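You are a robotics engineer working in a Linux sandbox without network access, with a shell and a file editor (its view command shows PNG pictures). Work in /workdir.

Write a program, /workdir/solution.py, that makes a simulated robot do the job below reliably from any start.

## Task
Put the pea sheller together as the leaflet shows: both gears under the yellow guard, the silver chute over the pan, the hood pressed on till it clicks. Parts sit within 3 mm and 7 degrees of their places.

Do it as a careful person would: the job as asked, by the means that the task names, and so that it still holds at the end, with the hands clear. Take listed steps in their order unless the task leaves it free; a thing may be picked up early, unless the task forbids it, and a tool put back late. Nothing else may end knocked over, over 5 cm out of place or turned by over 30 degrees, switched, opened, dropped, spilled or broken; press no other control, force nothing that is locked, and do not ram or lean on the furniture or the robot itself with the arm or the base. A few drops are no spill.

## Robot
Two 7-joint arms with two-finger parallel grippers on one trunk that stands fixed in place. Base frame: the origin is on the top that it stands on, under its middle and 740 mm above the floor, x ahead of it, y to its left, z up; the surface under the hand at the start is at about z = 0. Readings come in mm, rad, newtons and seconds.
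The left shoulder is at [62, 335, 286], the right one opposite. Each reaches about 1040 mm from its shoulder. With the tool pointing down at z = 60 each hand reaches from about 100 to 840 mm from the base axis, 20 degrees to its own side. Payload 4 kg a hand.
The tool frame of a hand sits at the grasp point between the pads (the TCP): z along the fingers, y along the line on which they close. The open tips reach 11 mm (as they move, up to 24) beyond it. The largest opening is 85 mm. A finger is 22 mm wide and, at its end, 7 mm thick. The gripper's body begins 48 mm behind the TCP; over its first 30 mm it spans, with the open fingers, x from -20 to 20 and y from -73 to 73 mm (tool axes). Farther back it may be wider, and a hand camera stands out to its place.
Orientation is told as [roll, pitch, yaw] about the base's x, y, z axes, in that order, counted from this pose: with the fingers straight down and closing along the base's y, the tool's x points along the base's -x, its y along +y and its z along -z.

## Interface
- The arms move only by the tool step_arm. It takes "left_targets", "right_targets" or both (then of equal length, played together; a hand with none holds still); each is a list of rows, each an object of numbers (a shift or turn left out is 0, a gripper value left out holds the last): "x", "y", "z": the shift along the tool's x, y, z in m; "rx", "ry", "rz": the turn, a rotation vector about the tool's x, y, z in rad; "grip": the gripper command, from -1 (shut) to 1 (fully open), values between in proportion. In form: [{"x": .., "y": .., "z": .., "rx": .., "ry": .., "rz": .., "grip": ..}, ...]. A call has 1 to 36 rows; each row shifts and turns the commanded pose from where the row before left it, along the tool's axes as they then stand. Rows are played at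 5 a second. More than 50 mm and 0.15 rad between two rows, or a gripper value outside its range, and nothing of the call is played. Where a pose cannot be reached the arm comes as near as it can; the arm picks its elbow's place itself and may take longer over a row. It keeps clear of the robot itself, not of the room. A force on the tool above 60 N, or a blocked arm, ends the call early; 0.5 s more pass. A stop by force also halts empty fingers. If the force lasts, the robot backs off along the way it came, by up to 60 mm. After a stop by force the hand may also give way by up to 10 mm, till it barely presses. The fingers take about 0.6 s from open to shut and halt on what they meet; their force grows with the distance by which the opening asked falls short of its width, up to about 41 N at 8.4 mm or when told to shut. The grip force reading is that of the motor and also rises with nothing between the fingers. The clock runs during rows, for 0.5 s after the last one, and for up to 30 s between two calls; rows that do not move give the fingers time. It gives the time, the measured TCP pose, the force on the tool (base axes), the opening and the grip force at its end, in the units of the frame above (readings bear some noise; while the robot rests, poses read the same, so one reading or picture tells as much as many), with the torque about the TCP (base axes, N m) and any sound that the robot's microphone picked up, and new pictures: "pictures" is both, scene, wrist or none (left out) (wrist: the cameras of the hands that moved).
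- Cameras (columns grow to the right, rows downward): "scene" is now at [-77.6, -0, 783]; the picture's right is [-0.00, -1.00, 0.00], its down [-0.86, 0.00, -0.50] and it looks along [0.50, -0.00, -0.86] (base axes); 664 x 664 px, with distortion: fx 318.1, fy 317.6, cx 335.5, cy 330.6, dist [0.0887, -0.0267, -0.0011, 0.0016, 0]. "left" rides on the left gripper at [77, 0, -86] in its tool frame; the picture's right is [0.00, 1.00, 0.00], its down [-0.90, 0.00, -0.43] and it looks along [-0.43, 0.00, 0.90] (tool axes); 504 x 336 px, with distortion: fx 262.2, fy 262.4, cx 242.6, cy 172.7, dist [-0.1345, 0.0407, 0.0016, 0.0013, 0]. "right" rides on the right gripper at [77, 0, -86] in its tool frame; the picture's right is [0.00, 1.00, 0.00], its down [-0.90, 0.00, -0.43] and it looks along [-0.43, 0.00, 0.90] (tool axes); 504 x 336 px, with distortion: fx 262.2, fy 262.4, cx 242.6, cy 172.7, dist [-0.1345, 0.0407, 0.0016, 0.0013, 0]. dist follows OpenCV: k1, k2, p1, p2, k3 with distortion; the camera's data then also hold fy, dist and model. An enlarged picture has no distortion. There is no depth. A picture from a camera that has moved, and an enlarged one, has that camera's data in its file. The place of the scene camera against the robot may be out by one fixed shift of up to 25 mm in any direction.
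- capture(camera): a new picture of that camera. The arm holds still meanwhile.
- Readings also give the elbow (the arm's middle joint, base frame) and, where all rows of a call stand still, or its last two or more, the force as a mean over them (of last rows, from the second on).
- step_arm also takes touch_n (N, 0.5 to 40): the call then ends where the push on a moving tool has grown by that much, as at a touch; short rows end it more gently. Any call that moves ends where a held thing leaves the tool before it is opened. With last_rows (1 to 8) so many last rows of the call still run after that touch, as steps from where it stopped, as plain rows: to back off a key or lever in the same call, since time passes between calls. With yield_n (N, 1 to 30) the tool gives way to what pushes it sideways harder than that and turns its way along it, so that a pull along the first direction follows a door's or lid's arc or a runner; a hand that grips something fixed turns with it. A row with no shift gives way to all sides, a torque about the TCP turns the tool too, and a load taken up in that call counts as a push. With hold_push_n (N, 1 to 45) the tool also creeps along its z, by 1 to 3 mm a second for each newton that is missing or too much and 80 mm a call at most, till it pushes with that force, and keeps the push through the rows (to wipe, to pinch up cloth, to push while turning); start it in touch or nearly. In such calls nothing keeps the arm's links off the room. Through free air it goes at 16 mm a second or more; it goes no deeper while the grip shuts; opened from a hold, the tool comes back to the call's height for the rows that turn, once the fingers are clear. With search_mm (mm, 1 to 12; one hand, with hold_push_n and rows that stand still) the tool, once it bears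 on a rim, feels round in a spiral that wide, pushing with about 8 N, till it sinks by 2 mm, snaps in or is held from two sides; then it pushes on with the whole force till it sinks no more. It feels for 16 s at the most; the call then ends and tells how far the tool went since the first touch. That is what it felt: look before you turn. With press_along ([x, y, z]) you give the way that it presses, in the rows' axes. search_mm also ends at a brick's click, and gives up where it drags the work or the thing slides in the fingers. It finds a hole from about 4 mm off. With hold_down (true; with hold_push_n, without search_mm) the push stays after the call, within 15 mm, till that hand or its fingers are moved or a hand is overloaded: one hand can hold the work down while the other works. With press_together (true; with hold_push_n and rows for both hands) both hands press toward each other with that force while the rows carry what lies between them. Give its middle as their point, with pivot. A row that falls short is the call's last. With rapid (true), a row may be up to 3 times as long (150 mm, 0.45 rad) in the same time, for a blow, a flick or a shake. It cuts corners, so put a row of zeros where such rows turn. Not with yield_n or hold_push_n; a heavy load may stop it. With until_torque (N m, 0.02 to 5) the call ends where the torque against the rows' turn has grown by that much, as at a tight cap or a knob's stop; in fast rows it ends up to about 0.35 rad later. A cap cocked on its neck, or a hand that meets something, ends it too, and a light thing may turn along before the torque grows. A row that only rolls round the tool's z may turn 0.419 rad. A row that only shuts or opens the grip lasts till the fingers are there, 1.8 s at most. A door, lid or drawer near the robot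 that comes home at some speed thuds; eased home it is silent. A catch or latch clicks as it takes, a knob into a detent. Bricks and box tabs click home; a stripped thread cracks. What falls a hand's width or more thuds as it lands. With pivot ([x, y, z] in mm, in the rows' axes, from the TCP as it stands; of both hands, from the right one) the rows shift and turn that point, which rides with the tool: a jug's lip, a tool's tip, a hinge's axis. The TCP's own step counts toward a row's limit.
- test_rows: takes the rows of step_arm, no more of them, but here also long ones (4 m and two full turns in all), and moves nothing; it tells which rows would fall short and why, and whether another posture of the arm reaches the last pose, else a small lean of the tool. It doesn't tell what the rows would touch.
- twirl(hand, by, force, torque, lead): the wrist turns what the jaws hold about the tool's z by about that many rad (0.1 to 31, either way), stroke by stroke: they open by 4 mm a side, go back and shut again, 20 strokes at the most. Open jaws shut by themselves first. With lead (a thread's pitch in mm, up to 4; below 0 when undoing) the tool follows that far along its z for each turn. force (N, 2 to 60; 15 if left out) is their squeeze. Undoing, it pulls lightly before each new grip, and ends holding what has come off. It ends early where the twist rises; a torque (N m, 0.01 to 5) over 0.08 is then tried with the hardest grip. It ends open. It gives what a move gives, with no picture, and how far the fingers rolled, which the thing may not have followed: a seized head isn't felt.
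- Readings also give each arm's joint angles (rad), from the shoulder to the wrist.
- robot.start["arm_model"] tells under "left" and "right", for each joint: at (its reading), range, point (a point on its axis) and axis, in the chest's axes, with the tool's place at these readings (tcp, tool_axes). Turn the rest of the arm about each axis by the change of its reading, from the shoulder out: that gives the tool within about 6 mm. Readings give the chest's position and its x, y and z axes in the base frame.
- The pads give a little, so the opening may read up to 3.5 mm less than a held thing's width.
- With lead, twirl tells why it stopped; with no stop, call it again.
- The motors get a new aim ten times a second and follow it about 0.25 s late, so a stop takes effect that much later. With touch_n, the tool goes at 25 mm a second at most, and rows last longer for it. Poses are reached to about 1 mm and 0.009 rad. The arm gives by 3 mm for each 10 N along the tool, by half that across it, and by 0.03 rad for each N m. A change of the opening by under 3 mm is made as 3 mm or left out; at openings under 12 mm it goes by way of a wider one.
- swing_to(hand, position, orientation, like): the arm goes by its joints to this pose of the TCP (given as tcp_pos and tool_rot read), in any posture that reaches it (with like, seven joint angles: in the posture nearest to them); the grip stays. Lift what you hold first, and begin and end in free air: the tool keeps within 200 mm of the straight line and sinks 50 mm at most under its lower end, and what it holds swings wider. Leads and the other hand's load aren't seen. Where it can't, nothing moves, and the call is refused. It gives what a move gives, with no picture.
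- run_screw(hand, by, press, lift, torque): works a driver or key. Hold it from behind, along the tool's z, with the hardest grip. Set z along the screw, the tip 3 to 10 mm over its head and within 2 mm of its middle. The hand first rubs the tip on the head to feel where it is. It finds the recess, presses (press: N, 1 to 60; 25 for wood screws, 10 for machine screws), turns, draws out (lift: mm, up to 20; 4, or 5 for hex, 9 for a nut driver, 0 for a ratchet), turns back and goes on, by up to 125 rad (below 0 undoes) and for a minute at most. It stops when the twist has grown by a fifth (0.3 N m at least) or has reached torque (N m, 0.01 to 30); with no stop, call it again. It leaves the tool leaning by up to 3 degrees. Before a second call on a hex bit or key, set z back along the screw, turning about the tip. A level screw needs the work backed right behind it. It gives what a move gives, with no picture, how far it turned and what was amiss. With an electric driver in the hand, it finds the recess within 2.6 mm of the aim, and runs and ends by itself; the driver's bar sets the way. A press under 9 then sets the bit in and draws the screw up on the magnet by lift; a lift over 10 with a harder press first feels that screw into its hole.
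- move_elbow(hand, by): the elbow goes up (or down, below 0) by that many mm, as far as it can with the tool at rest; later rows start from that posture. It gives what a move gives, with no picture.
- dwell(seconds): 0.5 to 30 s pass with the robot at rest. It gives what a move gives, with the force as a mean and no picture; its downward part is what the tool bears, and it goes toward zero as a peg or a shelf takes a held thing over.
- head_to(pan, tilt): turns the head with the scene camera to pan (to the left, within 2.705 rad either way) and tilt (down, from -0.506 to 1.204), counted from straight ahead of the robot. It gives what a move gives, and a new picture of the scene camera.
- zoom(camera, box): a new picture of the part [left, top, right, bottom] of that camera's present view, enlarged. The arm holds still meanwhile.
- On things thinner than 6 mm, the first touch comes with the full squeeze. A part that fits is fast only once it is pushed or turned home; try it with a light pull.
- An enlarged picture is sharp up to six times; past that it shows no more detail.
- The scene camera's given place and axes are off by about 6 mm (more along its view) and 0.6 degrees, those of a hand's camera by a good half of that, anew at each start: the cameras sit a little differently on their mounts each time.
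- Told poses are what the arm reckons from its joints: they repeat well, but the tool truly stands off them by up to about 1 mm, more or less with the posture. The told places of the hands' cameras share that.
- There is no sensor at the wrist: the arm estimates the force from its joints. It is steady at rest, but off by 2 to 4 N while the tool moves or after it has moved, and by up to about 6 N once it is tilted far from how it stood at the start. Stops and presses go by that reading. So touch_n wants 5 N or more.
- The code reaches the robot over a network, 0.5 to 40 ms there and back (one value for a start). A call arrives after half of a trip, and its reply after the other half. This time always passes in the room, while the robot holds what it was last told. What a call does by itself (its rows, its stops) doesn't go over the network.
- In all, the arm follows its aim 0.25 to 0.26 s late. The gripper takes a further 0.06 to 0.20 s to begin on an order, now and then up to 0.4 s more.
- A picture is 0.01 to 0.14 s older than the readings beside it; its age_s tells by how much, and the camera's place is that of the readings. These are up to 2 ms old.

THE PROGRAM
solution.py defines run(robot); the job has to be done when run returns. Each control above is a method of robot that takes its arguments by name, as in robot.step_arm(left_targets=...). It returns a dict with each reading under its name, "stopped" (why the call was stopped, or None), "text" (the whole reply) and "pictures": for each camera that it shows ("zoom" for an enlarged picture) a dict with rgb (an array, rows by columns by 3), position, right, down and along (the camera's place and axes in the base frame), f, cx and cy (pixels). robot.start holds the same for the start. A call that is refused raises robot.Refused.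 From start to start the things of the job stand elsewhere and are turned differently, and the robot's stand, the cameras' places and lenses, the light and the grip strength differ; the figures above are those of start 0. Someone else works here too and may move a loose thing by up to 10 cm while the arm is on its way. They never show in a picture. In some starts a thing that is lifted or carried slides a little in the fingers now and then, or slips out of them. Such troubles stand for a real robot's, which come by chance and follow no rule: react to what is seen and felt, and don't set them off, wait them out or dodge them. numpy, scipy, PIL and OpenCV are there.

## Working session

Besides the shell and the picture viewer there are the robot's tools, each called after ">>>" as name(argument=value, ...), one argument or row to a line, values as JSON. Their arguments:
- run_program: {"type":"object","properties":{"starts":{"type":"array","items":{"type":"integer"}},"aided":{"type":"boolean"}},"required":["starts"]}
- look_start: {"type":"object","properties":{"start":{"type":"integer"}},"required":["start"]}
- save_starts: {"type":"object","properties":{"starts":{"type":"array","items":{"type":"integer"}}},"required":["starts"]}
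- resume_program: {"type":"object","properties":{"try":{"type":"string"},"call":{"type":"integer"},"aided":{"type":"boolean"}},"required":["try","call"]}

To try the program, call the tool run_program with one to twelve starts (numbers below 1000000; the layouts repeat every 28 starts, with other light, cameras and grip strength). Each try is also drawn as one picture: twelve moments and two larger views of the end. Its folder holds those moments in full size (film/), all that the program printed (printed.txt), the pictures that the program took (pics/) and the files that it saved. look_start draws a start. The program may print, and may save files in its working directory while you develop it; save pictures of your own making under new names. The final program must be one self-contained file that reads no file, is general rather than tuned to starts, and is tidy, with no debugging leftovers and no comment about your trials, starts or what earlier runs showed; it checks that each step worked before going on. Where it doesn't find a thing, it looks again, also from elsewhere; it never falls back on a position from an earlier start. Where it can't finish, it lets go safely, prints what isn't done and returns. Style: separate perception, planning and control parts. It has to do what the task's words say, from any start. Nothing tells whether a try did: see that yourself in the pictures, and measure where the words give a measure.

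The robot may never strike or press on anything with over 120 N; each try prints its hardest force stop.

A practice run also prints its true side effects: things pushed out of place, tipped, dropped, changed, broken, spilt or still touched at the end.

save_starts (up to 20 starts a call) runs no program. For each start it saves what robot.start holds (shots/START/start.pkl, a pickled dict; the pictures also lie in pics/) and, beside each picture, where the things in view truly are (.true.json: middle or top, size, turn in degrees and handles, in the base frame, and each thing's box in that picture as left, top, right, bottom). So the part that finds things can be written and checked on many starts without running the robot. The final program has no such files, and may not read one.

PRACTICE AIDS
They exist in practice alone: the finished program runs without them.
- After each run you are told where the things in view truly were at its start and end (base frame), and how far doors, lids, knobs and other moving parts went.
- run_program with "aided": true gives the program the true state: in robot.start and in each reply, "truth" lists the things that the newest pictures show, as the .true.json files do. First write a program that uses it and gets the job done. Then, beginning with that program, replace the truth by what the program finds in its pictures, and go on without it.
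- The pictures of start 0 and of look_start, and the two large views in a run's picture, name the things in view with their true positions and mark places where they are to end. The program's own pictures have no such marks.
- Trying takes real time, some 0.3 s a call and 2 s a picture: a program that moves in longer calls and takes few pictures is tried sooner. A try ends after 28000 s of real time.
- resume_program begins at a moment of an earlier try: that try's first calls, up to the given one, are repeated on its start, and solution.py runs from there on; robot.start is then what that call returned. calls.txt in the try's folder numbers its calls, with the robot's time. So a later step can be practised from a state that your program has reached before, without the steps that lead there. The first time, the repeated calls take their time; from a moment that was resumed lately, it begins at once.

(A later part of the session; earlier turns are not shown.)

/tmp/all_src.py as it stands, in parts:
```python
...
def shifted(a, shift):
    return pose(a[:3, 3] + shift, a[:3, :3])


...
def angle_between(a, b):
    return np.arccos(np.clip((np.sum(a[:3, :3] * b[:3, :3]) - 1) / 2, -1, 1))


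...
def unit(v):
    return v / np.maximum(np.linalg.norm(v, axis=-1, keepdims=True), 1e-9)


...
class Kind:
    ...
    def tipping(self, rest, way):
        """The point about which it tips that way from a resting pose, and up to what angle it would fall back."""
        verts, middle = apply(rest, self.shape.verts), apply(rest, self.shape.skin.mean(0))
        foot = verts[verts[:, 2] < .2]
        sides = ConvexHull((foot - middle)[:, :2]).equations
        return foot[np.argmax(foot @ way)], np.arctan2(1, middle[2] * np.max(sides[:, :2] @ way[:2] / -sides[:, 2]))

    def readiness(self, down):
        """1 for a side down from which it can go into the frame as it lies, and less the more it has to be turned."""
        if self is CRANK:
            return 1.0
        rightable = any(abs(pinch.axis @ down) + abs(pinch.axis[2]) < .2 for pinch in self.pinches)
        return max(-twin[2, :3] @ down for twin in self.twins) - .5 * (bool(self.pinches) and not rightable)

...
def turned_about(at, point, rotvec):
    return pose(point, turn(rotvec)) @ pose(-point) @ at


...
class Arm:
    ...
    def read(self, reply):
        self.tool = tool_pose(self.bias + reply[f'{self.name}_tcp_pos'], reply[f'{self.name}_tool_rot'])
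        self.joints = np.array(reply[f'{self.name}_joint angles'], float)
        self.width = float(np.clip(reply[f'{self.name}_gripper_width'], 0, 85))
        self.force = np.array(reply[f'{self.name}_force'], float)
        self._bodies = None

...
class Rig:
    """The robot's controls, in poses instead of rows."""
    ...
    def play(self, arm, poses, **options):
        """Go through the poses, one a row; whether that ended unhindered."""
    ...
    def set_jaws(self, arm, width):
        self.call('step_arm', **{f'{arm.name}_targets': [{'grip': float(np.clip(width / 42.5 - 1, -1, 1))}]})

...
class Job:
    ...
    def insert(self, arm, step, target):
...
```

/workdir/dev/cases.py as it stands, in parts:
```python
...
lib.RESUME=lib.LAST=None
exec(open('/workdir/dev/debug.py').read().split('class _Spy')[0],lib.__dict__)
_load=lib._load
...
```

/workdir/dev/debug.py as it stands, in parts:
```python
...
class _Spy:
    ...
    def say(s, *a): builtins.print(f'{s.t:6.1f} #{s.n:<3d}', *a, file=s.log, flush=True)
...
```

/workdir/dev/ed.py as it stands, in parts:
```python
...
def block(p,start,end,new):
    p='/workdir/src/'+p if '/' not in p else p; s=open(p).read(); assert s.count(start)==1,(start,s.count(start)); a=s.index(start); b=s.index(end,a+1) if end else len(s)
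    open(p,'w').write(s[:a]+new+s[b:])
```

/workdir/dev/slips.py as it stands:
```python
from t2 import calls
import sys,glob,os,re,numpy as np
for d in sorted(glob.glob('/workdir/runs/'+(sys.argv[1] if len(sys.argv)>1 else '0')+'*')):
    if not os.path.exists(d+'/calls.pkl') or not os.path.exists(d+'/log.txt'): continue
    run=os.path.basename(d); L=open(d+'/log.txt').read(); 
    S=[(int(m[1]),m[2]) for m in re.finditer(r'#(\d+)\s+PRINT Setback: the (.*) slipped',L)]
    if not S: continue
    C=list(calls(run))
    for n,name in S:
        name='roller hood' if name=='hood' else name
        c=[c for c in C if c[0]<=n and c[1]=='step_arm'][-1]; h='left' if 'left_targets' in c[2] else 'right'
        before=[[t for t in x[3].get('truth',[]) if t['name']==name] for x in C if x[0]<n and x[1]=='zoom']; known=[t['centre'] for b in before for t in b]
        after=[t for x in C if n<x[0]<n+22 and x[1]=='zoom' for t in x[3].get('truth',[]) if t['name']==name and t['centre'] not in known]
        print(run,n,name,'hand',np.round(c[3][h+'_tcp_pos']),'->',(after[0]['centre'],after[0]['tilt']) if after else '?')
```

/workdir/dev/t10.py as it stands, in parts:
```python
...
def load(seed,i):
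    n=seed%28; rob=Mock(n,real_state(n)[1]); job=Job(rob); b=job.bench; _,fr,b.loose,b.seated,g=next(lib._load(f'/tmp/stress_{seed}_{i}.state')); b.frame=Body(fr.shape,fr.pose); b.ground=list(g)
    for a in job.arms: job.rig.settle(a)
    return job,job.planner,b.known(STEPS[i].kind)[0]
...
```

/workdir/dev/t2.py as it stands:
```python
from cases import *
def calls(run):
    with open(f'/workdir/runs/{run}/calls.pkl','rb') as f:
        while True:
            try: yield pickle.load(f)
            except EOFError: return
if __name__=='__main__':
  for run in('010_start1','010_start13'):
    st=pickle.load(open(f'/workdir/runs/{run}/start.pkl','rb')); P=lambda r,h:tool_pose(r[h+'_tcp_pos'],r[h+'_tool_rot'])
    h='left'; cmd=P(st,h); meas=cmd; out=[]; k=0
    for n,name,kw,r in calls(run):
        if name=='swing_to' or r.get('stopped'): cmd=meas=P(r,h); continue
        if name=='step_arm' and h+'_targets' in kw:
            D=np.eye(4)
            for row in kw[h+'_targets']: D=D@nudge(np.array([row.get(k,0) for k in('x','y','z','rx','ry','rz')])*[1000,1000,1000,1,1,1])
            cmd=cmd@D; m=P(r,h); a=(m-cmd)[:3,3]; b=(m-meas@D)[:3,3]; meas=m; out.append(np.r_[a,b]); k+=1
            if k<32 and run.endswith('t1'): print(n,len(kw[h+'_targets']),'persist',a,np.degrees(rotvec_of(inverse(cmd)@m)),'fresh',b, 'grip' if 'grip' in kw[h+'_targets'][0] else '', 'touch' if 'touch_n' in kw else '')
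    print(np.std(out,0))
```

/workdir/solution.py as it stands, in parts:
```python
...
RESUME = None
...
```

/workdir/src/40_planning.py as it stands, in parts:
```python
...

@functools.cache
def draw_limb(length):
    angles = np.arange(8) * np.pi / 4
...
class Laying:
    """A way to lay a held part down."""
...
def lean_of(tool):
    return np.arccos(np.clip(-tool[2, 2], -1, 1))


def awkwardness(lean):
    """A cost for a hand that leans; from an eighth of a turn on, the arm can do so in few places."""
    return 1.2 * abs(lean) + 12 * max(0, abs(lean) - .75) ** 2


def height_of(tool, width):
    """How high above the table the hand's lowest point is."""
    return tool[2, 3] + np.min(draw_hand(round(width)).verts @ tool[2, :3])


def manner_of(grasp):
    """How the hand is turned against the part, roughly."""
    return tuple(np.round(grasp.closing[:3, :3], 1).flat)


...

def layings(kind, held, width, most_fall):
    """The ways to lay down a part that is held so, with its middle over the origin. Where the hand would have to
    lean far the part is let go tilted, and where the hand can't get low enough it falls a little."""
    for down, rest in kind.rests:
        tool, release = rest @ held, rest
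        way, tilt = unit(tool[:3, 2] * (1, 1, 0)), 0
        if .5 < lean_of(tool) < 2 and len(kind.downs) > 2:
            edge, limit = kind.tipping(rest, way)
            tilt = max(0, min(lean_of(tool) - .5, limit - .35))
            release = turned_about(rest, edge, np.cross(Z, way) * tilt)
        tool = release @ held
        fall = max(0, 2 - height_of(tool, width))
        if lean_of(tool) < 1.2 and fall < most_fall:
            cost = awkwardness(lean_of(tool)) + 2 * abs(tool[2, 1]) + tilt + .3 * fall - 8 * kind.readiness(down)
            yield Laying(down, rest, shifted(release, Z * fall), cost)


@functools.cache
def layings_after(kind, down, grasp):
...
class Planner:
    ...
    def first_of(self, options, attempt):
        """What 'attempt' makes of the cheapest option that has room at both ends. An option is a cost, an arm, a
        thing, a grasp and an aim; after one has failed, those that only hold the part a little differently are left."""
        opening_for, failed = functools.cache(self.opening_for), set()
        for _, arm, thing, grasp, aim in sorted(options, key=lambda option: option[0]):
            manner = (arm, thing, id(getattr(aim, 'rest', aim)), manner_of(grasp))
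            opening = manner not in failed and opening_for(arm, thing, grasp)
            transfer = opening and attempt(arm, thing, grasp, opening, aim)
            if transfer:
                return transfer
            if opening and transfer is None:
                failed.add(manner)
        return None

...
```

```bash
cd /workdir; python - <<'E'
import sys; sys.path.insert(0,'dev'); from ed import *
block('40_planning.py','def layings(kind, held','@functools.cache\ndef layings_after','''def layings(kind, held, width, most_fall):
    """The ways to lay down a part that is held so, with its middle over the origin. Where the hand would have to
    lean far the part may be let go tilted, and where the hand can't get low enough it falls a little."""
    for down, rest in kind.rests:
        lean, way = lean_of(rest @ held), unit((rest @ held)[:3, 2] * (1, 1, 0))
        releases = [rest]
        if .8 < lean < 2 and len(kind.downs) > 2:
            edge, limit = kind.tipping(rest, way)
            releases.append(turned_about(rest, edge, np.cross(Z, way) * np.clip(limit - .35, 0, lean - .5)))
        for release in releases:
            tool, tilt = release @ held, angle_between(rest, release)
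            fall = max(0, 2 - height_of(tool, width))
            if lean_of(tool) < 1.2 and fall < most_fall:
                cost = awkwardness(lean_of(tool)) + 2 * abs(tool[2, 1]) + 2.5 * tilt + .3 * fall
                yield Laying(down, rest, shifted(release, Z * fall), cost - 8 * kind.readiness(down))


''')
sub('40_planning.py',"manner = (arm, thing, id(getattr(aim, 'rest', aim)), manner_of(grasp))","manner = (arm, thing, id(getattr(aim, 'rest', aim)), manner_of(grasp))")
E
sed -n '/^def layings(/,/^def handiest/p' src/40_planning.py | tail -16; cat dev/debug.py; cat dev/sum.py
```

```text
            tool, tilt = release @ held, angle_between(rest, release)
            fall = max(0, 2 - height_of(tool, width))
            if lean_of(tool) < 1.2 and fall < most_fall:
                cost = awkwardness(lean_of(tool)) + 2 * abs(tool[2, 1]) + 2.5 * tilt + .3 * fall
                yield Laying(down, rest, shifted(release, Z * fall), cost - 8 * kind.readiness(down))


@functools.cache
def layings_after(kind, down, grasp):
    """The ways to lay a part down again after a grasp, with the same side down or with a readier one."""
    return [laying for laying in layings(kind, grasp.held, grasp.pinch.width, 3.5)
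            if laying.down @ down > .99 or kind.readiness(laying.down) > kind.readiness(np.array(down)) + .3]


@functools.cache
def handiest(kind, down):


# ======================= development wrapper (not part of the final program) =======================
import pickle, time, os, traceback, builtins
np.set_printoptions(precision=2, suppress=True, linewidth=220)
_KINDS = {k.name: k for k in PARTS + (REST, LEAFLET, FRAME)}
class _P(pickle.Pickler):
    def persistent_id(self, o):
        if isinstance(o, Kind): return ('kind', o.name)
        if isinstance(o, Shape):
            for k in _KINDS.values():
                if k.shape is o: return ('shape', k.name)
            if o is HEAD_POST: return ('post', 0)
            return _MADE.get(id(o))
class _U(pickle.Unpickler):
    def find_class(self, m, n): return globals()[n] if n in ('View', 'Body', 'Thing', 'Sighting', 'Load') else super().find_class(m, n)
    def persistent_load(self, p):
        return {'kind': lambda n: _KINDS[n], 'shape': lambda n: _KINDS[n].shape, 'post': lambda n: HEAD_POST, 'hand': draw_hand, 'limb': draw_limb}[p[0]](p[1])
_MADE = {}
def _track(tag, f):
    def g(n):
        s = f(n); _MADE[id(s)] = (tag, n); return s
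    return g
draw_hand, draw_limb = _track('hand', draw_hand), _track('limb', draw_limb)
def _plain(o):
    if isinstance(o, View): return ('View', o.rgb, o.f, o.middle, o.camera, [_plain(h) for h in o.hiders], o.light)
    if isinstance(o, Body): return ('Body', o.shape, o.pose, o.blur, getattr(o, 'kind', None))
    if isinstance(o, Sighting): return ('Sighting', o.pose, o.score, o.shown, o.colours)
    if isinstance(o, (list, tuple)): return ('List', [_plain(x) for x in o])
    return None if callable(o) else o
def _back(o):
    if not isinstance(o, tuple): return o
    if o[0] == 'View': return View(*o[1:5], [_back(h) for h in o[5]], o[6])
    if o[0] == 'Body': return Thing(*o[1:])
    if o[0] == 'Sighting': return Sighting(*o[1:])
    return [_back(x) for x in o[1]]
def _load(path):
    with open(path, 'rb') as f:
        while True:
            try: yield _back(_U(f).load())
            except (EOFError, pickle.UnpicklingError): return
class _Spy:
    def __init__(s, robot):
        s.r, s.start, s.Refused, s.n, s.t, s.truth = robot, robot.start, robot.Refused, 0, 0, []
        s.log, s.cases, s.calls = open('log.txt', 'w'), open('cases.pkl', 'wb'), open('calls.pkl', 'wb')
        pickle.dump(robot.start, open('start.pkl', 'wb'))
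    def say(s, *a): builtins.print(f'{s.t:6.1f} #{s.n:<3d}', *a, file=s.log, flush=True)
    def case(s, *a): _P(s.cases).dump(_plain(a)); s.cases.flush()
    def __getattr__(s, name):
        def call(**kw):
            try: r = getattr(s.r, name)(**kw)
            except s.Refused as e:
                s.n += 1; s.say('   REFUSED', name, str(e)[:200]); raise
            s.n += 1; s.t = r.get('t', s.t)
            if name not in ('zoom', 'test_rows'): s.truth = []
            if r.get('pictures') and 'truth' in r: s.truth = s.truth + [t for t in r['truth'] if t['centre'] not in [u['centre'] for u in s.truth]]
            pickle.dump((s.n, name, kw, {k: v for k, v in r.items() if k != 'pictures'}), s.calls); s.calls.flush()
            if name == 'test_rows' and 'fall short' in r['text']: s.say('   test:', r['text'][:150])
            if r.get('stopped'): s.say('   STOP', r['stopped'], [(k, r[k]) for k in r if k.endswith('_force') and 'grip' not in k and k[:4] in str(kw)[:8]])
            extra = {k: v for k, v in r.items() if not k.startswith(('left', 'right', 'chest', 'head', 'every row')) and 'of its own' not in k and k not in ('t', 'text', 'stopped', 'truth', 'pictures')}
            if extra: s.say('   EXTRA', str(extra)[:260])
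            return r
        return call
    def near(s, kind, at):
        name = 'roller hood' if kind is HOOD else kind.name; c = apply(at, kind.shape.centre)
        T = [t for t in s.truth if t['name'] == name]
        if not T: return ''
        t = min(T, key=lambda t: np.linalg.norm(t['centre'] - c))
        return f"err {c - t['centre']} yaw {(np.degrees(yaw_of(at)) - t['yaw'] + 90) % 180 - 90:.1f} tilt {np.degrees(np.arccos(np.clip(at[2, 2], -1, 1))):.1f}/{t['tilt']}"
_run = run
def run(robot):
    spy = _Spy(robot); G = globals(); depth = [0]
    G['print'] = lambda *a: spy.say('PRINT', *a)
    def see(name, show):
        f = G[name]
        def g(*a):
            depth[0] += 1
            try: r = f(*a)
            finally: depth[0] -= 1
            if not depth[0] and show(a, r) is not None: spy.case(name, spy.n, a, r, {'t': spy.truth}); spy.say('  ', name, show(a, r))
            return r
        G[name] = g
    std = lambda a, r: f'{a[1].name} {r.score:.2f} shown {r.shown:.2f} at {apply(r.pose, a[1].shape.centre)} {spy.near(a[1], r.pose)}'
    see('locate_near', lambda a, r: std(a, r) + f' moved {gap_between(a[2], r.pose):.1f}')
    see('locate_lying', std); see('locate_knocked', std); see('locate_seated', lambda a, r: std(a, r) + f' off {apply(r.pose, a[1].shape.middle) - apply(a[2], a[1].shape.middle)}')
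    see('locate_held', lambda a, r: std(a, r) + f' slid {a[2][:3, :3].T @ (r.pose - a[2] @ a[3])[:3, 3]} {np.degrees(rotvec_of(inverse(a[2]) @ r.pose @ inverse(a[3])))}')
    see('refine', lambda a, r: f'frame {r.score:.2f} {(r.pose - a[2])[:3, 3]} {np.degrees(rotvec_of(inverse(a[2]) @ r.pose))}' if a[1] is FRAME.shape else None)
    see('calibrate', lambda a, r: f'{len(a[0])} views {r[2]:.2f} frame {r[0][:3, 3]} {np.degrees(rotvec_of(r[0]))} cam {r[1][:3, 3]} {np.degrees(rotvec_of(r[1]))}')
    see('discover_leaflet', lambda a, r: 'None' if r is None else f'{r[:3, 3]} {yaw_of(r):.2f} {spy.near(LEAFLET, r)}')
    d = G['discover']
    def discover(*a, **k):
        depth[0] += 1
        try: r = d(*a, **k)
        finally: depth[0] -= 1
        old = [c[1].pose for c in k.get('claims', ())]; R = r; r = [(t.kind, t.pose) for t in R]
        if any(a[1].values()): spy.say('   discover', 'missing', {q.name: n - sum(f is q for f, _ in r) for q, n in a[1].items() if n > sum(f is q for f, _ in r)}, *[f'{q.name} {apply(x, q.shape.centre).round()} {spy.near(q, x)};' for q, x in r if not any(x is o for o in old)])
        return R
    G['discover'] = discover
    def note(cls, name, before=None, after=None):
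        f = getattr(cls, name, None)
        def g(self, *a, **k):
            if before: spy.say(name, before(self, *a, **k))
            r = f(self, *a, **k)
            if after: spy.say('  ', name, after(self, r, *a, **k))
            return r
        if f: setattr(cls, name, g)
    def checkpoint(j, step):
        i = STEPS.index(step); b = j.bench
        with open(f'state{i}.pkl', 'wb') as f: _P(f).dump(_plain((spy.n, b.frame, b.loose, b.seated, np.array(b.ground), dict(j.scout.cameras.errors, bias=[a.bias for a in j.arms]))))
        return f'==== {i} {step.kind.name}'
    note(Job, 'fit', checkpoint)
    note(Job, 'pick', lambda j, t: f'{t.arm.name} {t.thing.kind.name} final={not t.laying} pinch {t.thing.kind.pinches.index(t.grasp.pinch)} lean {np.degrees(lean_of(t.thing.pose @ t.grasp.closing)):.0f} skew {angle_between(t.grasp.held, t.grasp.closing):.1f} open {t.opening:.0f}',
         lambda j, r, t: f'width {t.arm.width:.1f}/{t.grasp.pinch.width} q {t.arm.joints}')
    note(Rig, 'feel', None, lambda j, r, arm, goal, *a: f'{r} off {(arm.tool - goal)[:3, 3]} F {arm.force}')
    note(Rig, 'press', None, lambda j, r, arm, *a: f'{a} at {arm.tool[:3, 3]} F {arm.force}')
    note(Rig, 'settle', lambda j, arm: f'{arm.name} {arm.joints}', lambda j, r, arm: f'{arm.joints}')
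    def travelled(j, r, arm, w, *a):
        return f'{arm.name} {r} to {w[-1][:3, 3]} off {(arm.tool - w[-1])[:3, 3]} {np.degrees(angle_between(arm.tool, w[-1])):.1f} w {arm.width:.1f}'
    note(Rig, 'travel', None, travelled)
    for n in ('lay_down', 'put_back', 'press_home', 'recover', 'release'): note(Job, n, lambda *a, **k: '')
    note(Planner, 'way_back', None, lambda j, r, arm: f'{r is not None} {arm.joints}')
    for n in ('survey', 'search', 'face', 'inspect'): note(Scout, n, lambda *a, **k: '')
    note(Rig, 'probe', None, lambda j, r, arm: f'at {arm.tool[:3, 3]}')
    note(Planner, 'way_out', None, lambda j, r, arm: f'{r is not None} {arm.joints}')
    note(Cameras, 'overview', None, lambda j, r: spy.case('overview', spy.n, [r], None, {'t': spy.truth}))
    note(Cameras, 'all_round', None, lambda j, r, arm: spy.case('all_round', spy.n, [r], None, {'t': spy.truth}))
    if RESUME:
        folder, index = RESUME; now = robot.start; spy.start = pickle.load(open(f'/workdir/runs/{folder}/start.pkl', 'rb'))
        def prepare(j):
            spy.n, frame, j.bench.loose, j.bench.seated, ground, j.scout.cameras.errors = next(_load(f'/workdir/runs/{folder}/state{index}.pkl'))
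            j.bench.frame, j.bench.ground = Body(frame.shape, frame.pose), list(ground)
            j.scout.calibrated = list(j.arms)
            for a, b in zip(j.arms, j.scout.cameras.errors.pop('bias', np.zeros((2, 3)))): a.correct(b)
            j.rig.call('step_arm', left_targets=[{'x': 0.}])
        Job.prepare = prepare; fit = Job.fit
        Job.fit = lambda j, step: fit(j, step) if STEPS.index(step) >= index else None
    if LAST is not None:
        fit2 = Job.fit; Job.fit = lambda j, step: fit2(j, step) if STEPS.index(step) <= LAST else None
    try: _run(spy)
    except Exception:
        spy.say(traceback.format_exc()); builtins.print(traceback.format_exc()[-400:])
    spy.say('END cpu', round(time.process_time()))
import sys,glob,re,itertools
for f in sorted(glob.glob(f'/workdir/runs/{sys.argv[1]}*/log.txt'),key=lambda f:int(f.split('start')[1].split('/')[0])):
    out=[]
    for l in open(f):
        m=re.match(r'\s*[\d.]+ #(\d+)\s+(.*)',l)
        if not m: out.append(l.strip()[:80]) if 'Error' in l else 0; continue
        n,s=m.groups()
        p=re.match(r'pick (\w)\w+ (\w{3}).* final=(\w+) pinch (\d+) lean (\d+) skew (\S+)',s)
        if p: out.append(f"{p[2]}:{p[1]}{p[5]}"+('*' if p[3]=='False' else '')+(f'p{p[4]}' if p[4]!='0' else '')+(f's{p[6]}' if p[6]!='0.0' else ''))
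        elif s.startswith('PRINT'): out.append('DONE' if 'put together' in s else 'STOPPED' if 'Stopped' in s else f"[{s[6:].replace('Setback: ','').replace('the ','')[:60]}]@{n}")
        elif s.startswith('probe'): out.append(f'probe@{n}')
        elif s.startswith(('face','way_out','way_back','inspect','REFUSED')): out.append(s.split()[0]+'@'+n)
        elif s.startswith('all_round'): out.append('look')
        elif s.startswith('STOP') and 'as much as was asked' not in s and 'sank' not in s and 'left the tool' not in s: out.append('{'+s.split('):')[-1][:50]+'}@'+n)
        elif 'heard' in s and 'EXTRA' in s: out.append('<'+re.search(r"'heard': '([^']*)",s)[1]+'>')
        elif s.startswith('press ('): out.append('P'+s[7:9])
        elif s.startswith('END'): out.append(s[4:]+' sim'+l.split()[0])
    o=[]
    for k,g in itertools.groupby(out,lambda s:s.split('@')[0]):
        g=list(g); o.append(g[0]+(f'x{len(g)}' if len(g)>1 else ''))
    print(f.split('start')[1].split('/')[0]+':',' '.join(o))
```

```bash
cd /workdir; cat dev/build.sh; python - <<'E'
s=open('/workdir/dev/debug.py').read()
s=s.replace("    if RESUME:\n","""    if DROPS:
        rng = np.random.default_rng(int(sum(robot.start['left_tcp_pos']) * 10 + robot.start['pictures']['scene']['f'] * 100)); play = Rig.play; plan = {}
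        def dropping(rig, arm, poses, **o):
            if arm.load and not o:
                if arm.load not in plan: plan[arm.load] = rng.integers(3, 26) if rng.random() < DROPS and sum(v is True for v in plan.values()) < 5 else None
                k = plan[arm.load]
                if k is not None and k is not True:
                    if k >= len(poses): plan[arm.load] = k - len(poses)
                    else:
                        plan[arm.load] = True
                        if k: play(rig, arm, poses[:k])
                        spy.say('PRINT', 'PROVOKED', arm.load.kind.name, arm.tool[:3, 3].round())
                        rig.set_jaws(arm, arm.load.width + 6); rig.set_jaws(arm, max(arm.load.width - arm.load.kind.squeeze, .3)); return False
            return play(rig, arm, poses, **o)
        Rig.play = dropping
    if RESUME:
""")
open('/workdir/dev/debug.py','w').write(s)
E
python dev/slips.py 01 | tail -40
```

```text
# build.sh [debug [RESUME [LAST]]]
cd /workdir; cat src/*.py > solution.py
if [ -n "$1" ]; then printf "\nRESUME = ${2:-None}\nLAST = ${3:-None}\n" >> solution.py; cat dev/debug.py >> solution.py; fi
python -c "import ast;ast.parse(open('/workdir/solution.py').read())" && wc -l solution.py
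010_start13 125 bronze bearing hand [ 48. -98. 163.] -> ([49.0, -99.0, 7.0], 0)
010_start13 180 nylon bearing hand [312.  18. 211.] -> ([198.0, 71.0, 13.0], 0)
011_start13 208 hull chute hand [445. 156.  53.] -> ([441.0, 158.0, 18.0], 0)
011_start21 315 roller hood hand [946.  77. 217.] -> ([988.0, 63.0, 16.0], 0)
014_start12 52 pea pan hand [ 577. -276.  207.] -> ([588.0, -289.0, 17.0], 0)
014_start20 112 crank roller hand [  78. -115.   54.] -> ?
014_start22 84 bronze bearing hand [309.  49.  52.] -> ([309.0, 47.0, 7.0], 0)
014_start22 137 crank roller hand [ 739. -153.  165.] -> ([748.0, -134.0, 11.0], 86)
014_start22 303 gear guard hand [296. -39. 249.] -> ([266.0, -136.0, 12.0], 90)
015_start26 117 crank roller hand [748. -36. 136.] -> ([802.0, -59.0, 11.0], 86)
015_start26 336 roller hood hand [ 661. -172.  196.] -> ([664.0, -167.0, 16.0], 0)
015_start27 252 feed chute hand [335. 119. 208.] -> ([236.0, 196.0, 29.0], 112)
015_start60 69 bronze bearing hand [ 326. -147.  200.] -> ([330.0, -132.0, 10.0], 90)
015_start62 50 pea pan hand [ 497. -290.   59.] -> ([498.0, -289.0, 17.0], 0)
015_start62 281 gear guard hand [296. -68. 245.] -> ([95.0, 20.0, 21.0], 90)
015_start68 68 bronze bearing hand [489. -92. 199.] -> ([672.0, -345.0, 7.0], 0)
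015_start68 228 pressure block hand [534. 145.  58.] -> ([533.0, 145.0, 10.0], 0)
015_start71 52 pea pan hand [ 687. -196.  187.] -> ([690.0, -195.0, 17.0], 0)
015_start71 86 bronze bearing hand [436. -33. 199.] -> ([392.0, -41.0, 25.0], 0)
015_start71 156 bronze bearing hand [317. -40.  53.] -> ([314.0, -37.0, 7.0], 0)
015_start71 295 plain roller hand [672. 100. 200.] -> ([689.0, 106.0, 13.0], 21)
015_start73 69 bronze bearing hand [462. 116. 199.] -> ([465.0, 118.0, 7.0], 0)
015_start78 71 bronze bearing hand [310.  49. 197.] -> ([324.0, 100.0, 10.0], 90)
```

```bash
cd /workdir; sed -i 's|LAST = ${3:-None}\\n|LAST = ${3:-None}\\nDROPS = ${DROPS:-0}\\n|' dev/build.sh; sh dev/build.sh debug; tail -n +2434 solution.py | head -8
```

```text
2594 solution.py

RESUME = None
LAST = None
DROPS = 0


# ======================= development wrapper (not part of the final program) =======================
import pickle, time, os, traceback, builtins
```

>>> run_program(
  starts=[60,78,27,68,28,30,31,33,36,41,42,53],
  aided=true,
)

```text
start 60: the program ran to its end; ended at 465 s after 314 calls; force stops 0; side effects: none; picture: runs/016_start60/film.png
truly, at the start (base frame, mm): pea pan middle [419.0, -224.0, 17.0], turned 165.0 degrees; bronze bearing middle [501.0, 62.0, 7.0], turned -74.0 degrees; bronze bearing middle [326.0, -145.0, 7.0], turned 91.0 degrees; nylon bearing middle [215.0, -16.0, 13.0], turned -54.0 degrees; nylon bearing middle [228.0, -198.0, 13.0], turned -17.0 degrees; pressure block middle [288.0, 121.0, 10.0], turned 58.0 degrees; pressure block middle [240.0, 182.0, 10.0], turned 105.0 degrees; crank roller middle [863.0, -196.0, 11.0], turned 19.0 degrees; plain roller middle [676.0, -235.0, 13.0], turned -152.0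 degrees; feed chute middle [16.0, -110.0, 23.0], turned -19.0 degrees; hull chute middle [380.0, 174.0, 18.0], turned -48.0 degrees; gear guard middle [611.0, 117.0, 38.0], turned 51.0 degrees; roller hood middle [860.0, 71.0, 16.0], turned -176.0 degrees
truly, at the end (base frame, mm): pea pan middle [490.0, -97.0, 35.0], turned -180.0 degrees; bronze bearing middle [536.0, -30.0, 93.0], turned 0.0 degrees; bronze bearing middle [444.0, -30.0, 93.0], turned -180.0 degrees; nylon bearing middle [444.0, -30.0, 113.0], turned 0.0 degrees; nylon bearing middle [536.0, -30.0, 113.0], turned 0.0 degrees; pressure block middle [444.0, -30.0, 137.0], turned 0.0 degrees; pressure block middle [536.0, -30.0, 137.0], turned -180.0 degrees; crank roller middle [509.0, -30.0, 74.0], turned 0.0 degrees; plain roller middle [482.0, -31.0, 126.0], turned 0.0 degrees; feed chute middle [490.0, -85.0, 107.0], turned 0.0 degrees; hull chute middle [490.0, 25.0, 102.0], turned 0.0 degrees; gear guard middle [418.0, -30.0, 110.0], turned 0.0 degrees; roller hood middle [490.0, -30.0, 154.0], turned -180.0 degrees

start 78: the program ran to its end; ended at 449 s after 285 calls; force stops 0; side effects: none; picture: runs/016_start78/film.png
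truly, at the start (base frame, mm): pea pan middle [429.0, -244.0, 17.0], turned 15.0 degrees; bronze bearing middle [310.0, 48.0, 7.0], turned 53.0 degrees; bronze bearing middle [296.0, 246.0, 7.0], turned 150.0 degrees; nylon bearing middle [310.0, -23.0, 13.0], turned 154.0 degrees; nylon bearing middle [254.0, 80.0, 13.0], turned -31.0 degrees; pressure block middle [453.0, 128.0, 10.0], turned -171.0 degrees; pressure block middle [368.0, 158.0, 10.0], turned -13.0 degrees; crank roller middle [758.0, -133.0, 11.0], turned -1.0 degrees; plain roller middle [605.0, -221.0, 13.0], turned 82.0 degrees; feed chute middle [188.0, -87.0, 23.0], turned 26.0 degrees; hull chute middle [249.0, -274.0, 18.0], turned -152.0 degrees; gear guard middle [92.0, -55.0, 38.0], turned 175.0 degrees; roller hood middle [867.0, 94.0, 16.0], turned -152.0 degrees
truly, at the end (base frame, mm): pea pan middle [490.0, -98.0, 35.0], turned 0.0 degrees; bronze bearing middle [444.0, -30.0, 93.0], turned 0.0 degrees; bronze bearing middle [536.0, -30.0, 93.0], turned 180.0 degrees; nylon bearing middle [536.0, -30.0, 113.0], turned -180.0 degrees; nylon bearing middle [444.0, -30.0, 113.0], turned 0.0 degrees; pressure block middle [536.0, -30.0, 137.0], turned -180.0 degrees; pressure block middle [444.0, -30.0, 137.0], turned 0.0 degrees; crank roller middle [507.0, -30.0, 74.0], turned 0.0 degrees; plain roller middle [483.0, -29.0, 126.0], turned 0.0 degrees; feed chute middle [491.0, -85.0, 107.0], turned 0.0 degrees; hull chute middle [489.0, 25.0, 102.0], turned 0.0 degrees; gear guard middle [418.0, -30.0, 110.0], turned 0.0 degrees; roller hood middle [490.0, -30.0, 154.0], turned 180.0 degrees

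start 27: the program ran to its end; ended at 465 s after 301 calls; force stops 0; side effects: none; picture: runs/016_start27/film.png
truly, at the start (base frame, mm): pea pan middle [374.0, 153.0, 17.0], turned 55.0 degrees; bronze bearing middle [464.0, -287.0, 7.0], turned -58.0 degrees; bronze bearing middle [181.0, -131.0, 7.0], turned 109.0 degrees; nylon bearing middle [541.0, -206.0, 13.0], turned 93.0 degrees; nylon bearing middle [475.0, -226.0, 13.0], turned -98.0 degrees; pressure block middle [502.0, 120.0, 10.0], turned 135.0 degrees; pressure block middle [321.0, -1.0, 10.0], turned 55.0 degrees; crank roller middle [859.0, -209.0, 11.0], turned 3.0 degrees; plain roller middle [702.0, -179.0, 13.0], turned 100.0 degrees; feed chute middle [252.0, 226.0, 23.0], turned -174.0 degrees; hull chute middle [223.0, 98.0, 18.0], turned -95.0 degrees; gear guard middle [473.0, 63.0, 38.0], turned 106.0 degrees; roller hood middle [793.0, 97.0, 16.0], turned 22.0 degrees
truly, at the end (base frame, mm): pea pan middle [490.0, -99.0, 35.0], turned 0.0 degrees; bronze bearing middle [444.0, -30.0, 93.0], turned 0.0 degrees; bronze bearing middle [536.0, -30.0, 93.0], turned 180.0 degrees; nylon bearing middle [536.0, -30.0, 113.0], turned 180.0 degrees; nylon bearing middle [444.0, -30.0, 113.0], turned -180.0 degrees; pressure block middle [536.0, -30.0, 137.0], turned -180.0 degrees; pressure block middle [444.0, -30.0, 137.0], turned 0.0 degrees; crank roller middle [507.0, -30.0, 74.0], turned 0.0 degrees; plain roller middle [483.0, -31.0, 126.0], turned 0.0 degrees; feed chute middle [489.0, -85.0, 107.0], turned 0.0 degrees; hull chute middle [491.0, 25.0, 102.0], turned 0.0 degrees; gear guard middle [418.0, -30.0, 110.0], turned 0.0 degrees; roller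 hood middle [490.0, -30.0, 154.0], turned 0.0 degrees

start 68: the program ran to its end; ended at 572 s after 340 calls; force stops 0; side effects: none; picture: runs/016_start68/film.png
truly, at the start (base frame, mm): pea pan middle [584.0, -292.0, 17.0], turned 24.0 degrees; bronze bearing middle [569.0, -207.0, 7.0], turned -171.0 degrees; bronze bearing middle [406.0, 167.0, 7.0], turned -62.0 degrees; nylon bearing middle [310.0, 170.0, 13.0], turned 88.0 degrees; nylon bearing middle [185.0, 45.0, 13.0], turned -87.0 degrees; pressure block middle [200.0, -224.0, 10.0], turned 102.0 degrees; pressure block middle [534.0, 145.0, 10.0], turned -12.0 degrees; crank roller middle [836.0, -207.0, 11.0], turned 20.0 degrees; plain roller middle [958.0, 14.0, 13.0], turned 108.0 degrees; feed chute middle [56.0, -142.0, 23.0], turned 42.0 degrees; hull chute middle [394.0, -244.0, 18.0], turned 143.0 degrees; gear guard middle [523.0, 83.0, 38.0], turned 5.0 degrees; roller hood middle [710.0, 129.0, 16.0], turned -28.0 degrees
truly, at the end (base frame, mm): pea pan middle [490.0, -97.0, 35.0], turned 0.0 degrees; bronze bearing middle [444.0, -30.0, 93.0], turned -180.0 degrees; bronze bearing middle [536.0, -30.0, 93.0], turned 0.0 degrees; nylon bearing middle [536.0, -30.0, 113.0], turned 0.0 degrees; nylon bearing middle [444.0, -30.0, 113.0], turned 0.0 degrees; pressure block middle [444.0, -30.0, 137.0], turned 0.0 degrees; crank roller middle [506.0, -30.0, 74.0], turned 0.0 degrees; plain roller middle [482.0, -29.0, 126.0], turned 0.0 degrees; feed chute middle [490.0, -85.0, 107.0], turned 0.0 degrees; hull chute middle [490.0, 25.0, 102.0], turned 0.0 degrees; gear guard middle [419.0, -30.0, 110.0], turned 0.0 degrees; roller hood middle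 [490.0, -30.0, 154.0], turned 0.0 degrees

start 28: the program ran to its end; ended at 529 s after 338 calls; force stops 0; side effects: none; picture: runs/016_start28/film.png
truly, at the start (base frame, mm): pea pan middle [522.0, -221.0, 17.0], turned 130.0 degrees; bronze bearing middle [198.0, 190.0, 7.0], turned -35.0 degrees; bronze bearing middle [215.0, -317.0, 7.0], turned 159.0 degrees; nylon bearing middle [217.0, -201.0, 13.0], turned 136.0 degrees; nylon bearing middle [443.0, 103.0, 13.0], turned -175.0 degrees; pressure block middle [282.0, 46.0, 10.0], turned -125.0 degrees; pressure block middle [401.0, -182.0, 10.0], turned 64.0 degrees; crank roller middle [782.0, -137.0, 11.0], turned -3.0 degrees; plain roller middle [730.0, 36.0, 16.0], turned 77.0 degrees; feed chute middle [309.0, 134.0, 23.0], turned 171.0 degrees; hull chute middle [278.0, -45.0, 18.0], turned 4.0 degrees; gear guard middle [129.0, -202.0, 38.0], turned -29.0 degrees; roller hood middle [921.0, 75.0, 16.0], turned 137.0 degrees
truly, at the end (base frame, mm): pea pan middle [490.0, -98.0, 35.0], turned 180.0 degrees; bronze bearing middle [444.0, -30.0, 93.0], turned 0.0 degrees; bronze bearing middle [536.0, -30.0, 93.0], turned -180.0 degrees; nylon bearing middle [536.0, -30.0, 113.0], turned -180.0 degrees; nylon bearing middle [444.0, -30.0, 113.0], turned 180.0 degrees; pressure block middle [444.0, -30.0, 137.0], turned -180.0 degrees; pressure block middle [536.0, -30.0, 137.0], turned 0.0 degrees; crank roller middle [508.0, -30.0, 74.0], turned 0.0 degrees; plain roller middle [482.0, -31.0, 126.0], turned 0.0 degrees; feed chute middle [490.0, -85.0, 107.0], turned 0.0 degrees; hull chute middle [491.0, 25.0, 102.0], turned 0.0 degrees; gear guard middle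 [418.0, -30.0, 110.0], turned 0.0 degrees; roller hood middle [490.0, -30.0, 154.0], turned 180.0 degrees

start 30: the program ran to its end; ended at 549 s after 333 calls; force stops 0; side effects: none; picture: runs/016_start30/film.png
truly, at the start (base frame, mm): pea pan middle [666.0, 82.0, 17.0], turned -43.0 degrees; bronze bearing middle [350.0, -207.0, 7.0], turned 143.0 degrees; bronze bearing middle [236.0, 149.0, 7.0], turned -89.0 degrees; nylon bearing middle [443.0, -194.0, 13.0], turned -50.0 degrees; nylon bearing middle [323.0, -278.0, 13.0], turned -57.0 degrees; pressure block middle [571.0, 128.0, 10.0], turned 40.0 degrees; pressure block middle [461.0, 135.0, 10.0], turned 82.0 degrees; crank roller middle [791.0, -118.0, 11.0], turned 0.0 degrees; plain roller middle [741.0, -213.0, 13.0], turned 173.0 degrees; feed chute middle [151.0, -24.0, 23.0], turned -97.0 degrees; hull chute middle [355.0, 154.0, 18.0], turned -106.0 degrees; gear guard middle [24.0, 102.0, 38.0], turned -172.0 degrees; roller hood middle [832.0, 9.0, 16.0], turned -57.0 degrees; leaflet middle [712.0, 303.0, 133.0], turned 5.0 degrees
truly, at the end (base frame, mm): pea pan middle [441.0, -99.0, 35.0], turned 0.0 degrees; bronze bearing middle [486.0, -30.0, 93.0], turned 180.0 degrees; nylon bearing middle [394.0, -30.0, 113.0], turned 0.0 degrees; pressure block middle [394.0, -30.0, 137.0], turned 0.0 degrees; pressure block middle [486.0, -30.0, 137.0], turned 0.0 degrees; crank roller middle [458.0, -30.0, 74.0], turned 0.0 degrees; plain roller middle [432.0, -30.0, 126.0], turned 0.0 degrees; feed chute middle [440.0, -85.0, 107.0], turned 0.0 degrees; hull chute middle [440.0, 25.0, 102.0], turned 0.0 degrees; gear guard middle [369.0, -30.0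, 110.0], turned 0.0 degrees; roller hood middle [440.0, -30.0, 154.0], turned 0.0 degrees

start 31: the program ran to its end; ended at 498 s after 270 calls; force stops 0; side effects: none; picture: runs/016_start31/film.png
truly, at the start (base frame, mm): pea pan middle [675.0, -165.0, 17.0], turned 97.0 degrees; bronze bearing middle [423.0, 131.0, 7.0], turned 151.0 degrees; bronze bearing middle [278.0, 9.0, 7.0], turned 29.0 degrees; nylon bearing middle [510.0, 76.0, 13.0], turned -46.0 degrees; nylon bearing middle [267.0, -318.0, 13.0], turned -114.0 degrees; pressure block middle [452.0, -199.0, 10.0], turned -91.0 degrees; pressure block middle [352.0, 62.0, 10.0], turned -141.0 degrees; crank roller middle [841.0, -94.0, 11.0], turned 0.0 degrees; plain roller middle [809.0, 91.0, 13.0], turned 113.0 degrees; feed chute middle [69.0, -125.0, 23.0], turned -179.0 degrees; hull chute middle [355.0, -242.0, 18.0], turned -12.0 degrees; gear guard middle [135.0, -37.0, 38.0], turned -149.0 degrees; roller hood middle [935.0, 45.0, 16.0], turned -18.0 degrees; leaflet middle [711.0, 285.0, 133.0], turned 1.0 degrees
truly, at the end (base frame, mm): pea pan middle [490.0, -98.0, 35.0], turned -180.0 degrees; bronze bearing middle [494.0, -6.0, 33.0], turned 109.0 degrees; bronze bearing middle [444.0, -30.0, 93.0], turned 0.0 degrees; nylon bearing middle [560.0, 135.0, 13.0], turned -60.0 degrees; nylon bearing middle [267.0, -318.0, 13.0], turned -114.0 degrees; pressure block middle [452.0, -199.0, 10.0], turned -91.0 degrees; pressure block middle [352.0, 62.0, 10.0], turned -141.0 degrees; crank roller middle [841.0, -94.0, 11.0], turned 0.0 degrees; plain roller middle [809.0, 91.0, 13.0], turned 113.0 degrees; feed chute middle [69.0, -125.0,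 23.0], turned -179.0 degrees; hull chute middle [355.0, -242.0, 18.0], turned -12.0 degrees; gear guard middle [135.0, -37.0, 38.0], turned -149.0 degrees; roller hood middle [935.0, 45.0, 16.0], turned -18.0 degrees

start 33: the program ran to its end; ended at 526 s after 325 calls; force stops 0; side effects: none; picture: runs/016_start33/film.png
truly, at the start (base frame, mm): pea pan middle [521.0, -265.0, 17.0], turned -128.0 degrees; bronze bearing middle [326.0, 176.0, 7.0], turned 47.0 degrees; bronze bearing middle [309.0, 7.0, 7.0], turned -179.0 degrees; nylon bearing middle [516.0, 135.0, 13.0], turned 1.0 degrees; nylon bearing middle [225.0, -106.0, 13.0], turned -125.0 degrees; pressure block middle [569.0, 162.0, 10.0], turned -13.0 degrees; pressure block middle [178.0, 30.0, 10.0], turned -19.0 degrees; crank roller middle [845.0, -247.0, 11.0], turned 18.0 degrees; plain roller middle [756.0, 79.0, 13.0], turned 155.0 degrees; feed chute middle [357.0, -233.0, 23.0], turned 105.0 degrees; hull chute middle [172.0, 175.0, 18.0], turned 22.0 degrees; gear guard middle [397.0, 66.0, 38.0], turned 67.0 degrees; roller hood middle [909.0, -11.0, 16.0], turned 32.0 degrees
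truly, at the end (base frame, mm): pea pan middle [491.0, -97.0, 35.0], turned -180.0 degrees; bronze bearing middle [536.0, -30.0, 93.0], turned 0.0 degrees; bronze bearing middle [444.0, -30.0, 93.0], turned 180.0 degrees; nylon bearing middle [444.0, -30.0, 113.0], turned 0.0 degrees; nylon bearing middle [536.0, -30.0, 113.0], turned -180.0 degrees; pressure block middle [536.0, -30.0, 137.0], turned 0.0 degrees; crank roller middle [508.0, -30.0, 74.0], turned 0.0 degrees; plain roller middle [481.0, -31.0, 126.0], turned 0.0 degrees; feed chute middle [490.0, -85.0, 107.0], turned 0.0 degrees; hull chute middle [489.0, 25.0, 102.0], turned 0.0 degrees; gear guard middle [419.0, -29.0, 110.0], turned 0.0 degrees; roller hood middle [490.0, -30.0, 154.0], turned 0.0 degrees

start 36: the program ran to its end; ended at 516 s after 308 calls; force stops 0; side effects: none; picture: runs/016_start36/film.png
truly, at the start (base frame, mm): pea pan middle [760.0, -273.0, 17.0], turned 33.0 degrees; bronze bearing middle [318.0, -99.0, 7.0], turned -75.0 degrees; bronze bearing middle [290.0, -258.0, 7.0], turned -5.0 degrees; nylon bearing middle [333.0, 148.0, 13.0], turned 36.0 degrees; nylon bearing middle [485.0, 158.0, 13.0], turned -100.0 degrees; pressure block middle [254.0, -128.0, 10.0], turned 6.0 degrees; pressure block middle [364.0, -210.0, 10.0], turned -91.0 degrees; crank roller middle [854.0, -118.0, 11.0], turned -1.0 degrees; plain roller middle [730.0, 66.0, 13.0], turned 160.0 degrees; feed chute middle [99.0, -182.0, 23.0], turned 11.0 degrees; hull chute middle [164.0, 192.0, 18.0], turned 52.0 degrees; gear guard middle [485.0, -181.0, 38.0], turned 156.0 degrees; roller hood middle [915.0, 97.0, 16.0], turned 13.0 degrees
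truly, at the end (base frame, mm): pea pan middle [490.0, -98.0, 35.0], turned 180.0 degrees; bronze bearing middle [444.0, -29.0, 93.0], turned 0.0 degrees; bronze bearing middle [536.0, -30.0, 93.0], turned 0.0 degrees; nylon bearing middle [444.0, -30.0, 113.0], turned 0.0 degrees; nylon bearing middle [536.0, -30.0, 113.0], turned -180.0 degrees; pressure block middle [444.0, -29.0, 137.0], turned 0.0 degrees; pressure block middle [536.0, -30.0, 137.0], turned 180.0 degrees; crank roller middle [506.0, -30.0, 74.0], turned 0.0 degrees; plain roller middle [481.0, -30.0, 126.0], turned 0.0 degrees; feed chute middle [489.0, -85.0, 107.0], turned 0.0 degrees; hull chute middle [491.0, 25.0, 102.0], turned 0.0 degrees; gear guard middle [418.0, -29.0, 110.0], turned 0.0 degrees; roller hood middle [490.0, -30.0, 154.0], turned 0.0 degrees

start 41: the program ran to its end; ended at 603 s after 374 calls; force stops 0; side effects: none; picture: runs/016_start41/film.png
truly, at the start (base frame, mm): pea pan middle [488.0, -283.0, 17.0], turned -7.0 degrees; bronze bearing middle [48.0, -98.0, 7.0], turned -29.0 degrees; bronze bearing middle [536.0, -193.0, 7.0], turned -155.0 degrees; nylon bearing middle [284.0, -197.0, 13.0], turned 60.0 degrees; nylon bearing middle [157.0, 111.0, 13.0], turned 63.0 degrees; pressure block middle [191.0, 50.0, 10.0], turned 41.0 degrees; pressure block middle [396.0, 76.0, 10.0], turned -70.0 degrees; crank roller middle [778.0, -226.0, 11.0], turned 24.0 degrees; plain roller middle [720.0, 89.0, 13.0], turned -153.0 degrees; feed chute middle [182.0, -276.0, 23.0], turned -1.0 degrees; hull chute middle [444.0, 155.0, 18.0], turned -12.0 degrees; gear guard middle [373.0, -240.0, 38.0], turned -34.0 degrees; roller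 hood middle [863.0, 22.0, 16.0], turned 139.0 degrees
truly, at the end (base frame, mm): pea pan middle [440.0, -97.0, 35.0], turned 0.0 degrees; bronze bearing middle [486.0, -30.0, 93.0], turned 180.0 degrees; nylon bearing middle [486.0, -30.0, 113.0], turned 0.0 degrees; pressure block middle [486.0, -30.0, 137.0], turned 0.0 degrees; crank roller middle [457.0, -30.0, 74.0], turned 0.0 degrees; plain roller middle [431.0, -31.0, 126.0], turned 0.0 degrees; feed chute middle [440.0, -85.0, 107.0], turned 0.0 degrees; hull chute middle [440.0, 25.0, 102.0], turned 0.0 degrees; gear guard middle [369.0, -30.0, 110.0], turned 0.0 degrees; roller hood middle [440.0, -30.0, 154.0], turned -180.0 degrees

start 42: the program ran to its end; ended at 657 s after 407 calls; force stops 0; side effects: none; picture: runs/016_start42/film.png
truly, at the start (base frame, mm): pea pan middle [495.0, -285.0, 17.0], turned -179.0 degrees; bronze bearing middle [370.0, -236.0, 7.0], turned 89.0 degrees; bronze bearing middle [524.0, 98.0, 7.0], turned -129.0 degrees; nylon bearing middle [392.0, 120.0, 13.0], turned -59.0 degrees; nylon bearing middle [435.0, -206.0, 13.0], turned -46.0 degrees; pressure block middle [116.0, 10.0, 10.0], turned 83.0 degrees; pressure block middle [348.0, 73.0, 10.0], turned 81.0 degrees; crank roller middle [818.0, -189.0, 11.0], turned 34.0 degrees; plain roller middle [756.0, 130.0, 13.0], turned -8.0 degrees; feed chute middle [273.0, -20.0, 23.0], turned -175.0 degrees; hull chute middle [251.0, -189.0, 18.0], turned 113.0 degrees; gear guard middle [298.0, 129.0, 38.0], turned -68.0 degrees; roller hood middle [868.0, 27.0, 16.0], turned 88.0 degrees; leaflet middle [732.0, 263.0, 133.0], turned 0.0 degrees
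truly, at the end (base frame, mm): pea pan middle [491.0, -98.0, 35.0], turned -180.0 degrees; bronze bearing middle [444.0, -30.0, 93.0], turned 0.0 degrees; bronze bearing middle [536.0, -30.0, 93.0], turned 180.0 degrees; nylon bearing middle [536.0, -30.0, 113.0], turned 0.0 degrees; nylon bearing middle [444.0, -30.0, 113.0], turned 0.0 degrees; pressure block middle [444.0, -30.0, 137.0], turned 0.0 degrees; crank roller middle [505.0, -30.0, 74.0], turned 0.0 degrees; plain roller middle [482.0, -30.0, 126.0], turned -1.0 degrees; feed chute middle [489.0, -85.0, 107.0], turned 0.0 degrees; hull chute middle [490.0, 25.0, 102.0], turned 0.0 degrees; gear guard middle [418.0, -30.0, 110.0], turned 0.0 degrees; roller hood middle [490.0, -30.0, 154.0], turned -180.0 degrees

start 53: the program ran to its end; ended at 700 s after 376 calls; force stops 0; side effects: none; picture: runs/016_start53/film.png
truly, at the start (base frame, mm): pea pan middle [557.0, 88.0, 17.0], turned 0.0 degrees; bronze bearing middle [356.0, 92.0, 7.0], turned -65.0 degrees; bronze bearing middle [354.0, 211.0, 7.0], turned 60.0 degrees; nylon bearing middle [401.0, -238.0, 13.0], turned -75.0 degrees; nylon bearing middle [233.0, 124.0, 13.0], turned 45.0 degrees; pressure block middle [467.0, -230.0, 10.0], turned -111.0 degrees; pressure block middle [219.0, -151.0, 10.0], turned 117.0 degrees; crank roller middle [767.0, -179.0, 11.0], turned 18.0 degrees; plain roller middle [546.0, -119.0, 17.0], turned 128.0 degrees; feed chute middle [54.0, -131.0, 23.0], turned -101.0 degrees; hull chute middle [187.0, -36.0, 18.0], turned -16.0 degrees; gear guard middle [325.0, -179.0, 38.0], turned 53.0 degrees; roller hood middle [830.0, -23.0, 16.0], turned 146.0 degrees
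truly, at the end (base frame, mm): pea pan middle [390.0, -97.0, 35.0], turned 0.0 degrees; bronze bearing middle [330.0, 74.0, 10.0], turned 11.0 degrees; bronze bearing middle [344.0, -30.0, 93.0], turned 0.0 degrees; nylon bearing middle [629.0, -216.0, 13.0], turned -60.0 degrees; nylon bearing middle [233.0, 124.0, 13.0], turned 45.0 degrees; pressure block middle [490.0, -252.0, 10.0], turned -60.0 degrees; pressure block middle [219.0, -151.0, 10.0], turned 117.0 degrees; crank roller middle [767.0, -179.0, 11.0], turned 18.0 degrees; plain roller middle [546.0, -119.0, 17.0], turned 128.0 degrees; feed chute middle [54.0, -131.0, 23.0], turned -101.0 degrees; hull chute middle [187.0, -36.0, 18.0], turned -16.0 degrees; gear guard middle [561.0, -216.0, 38.0], turned 60.0 degrees; roller hood middle [830.0, -23.0, 16.0], turned 146.0 degrees
```

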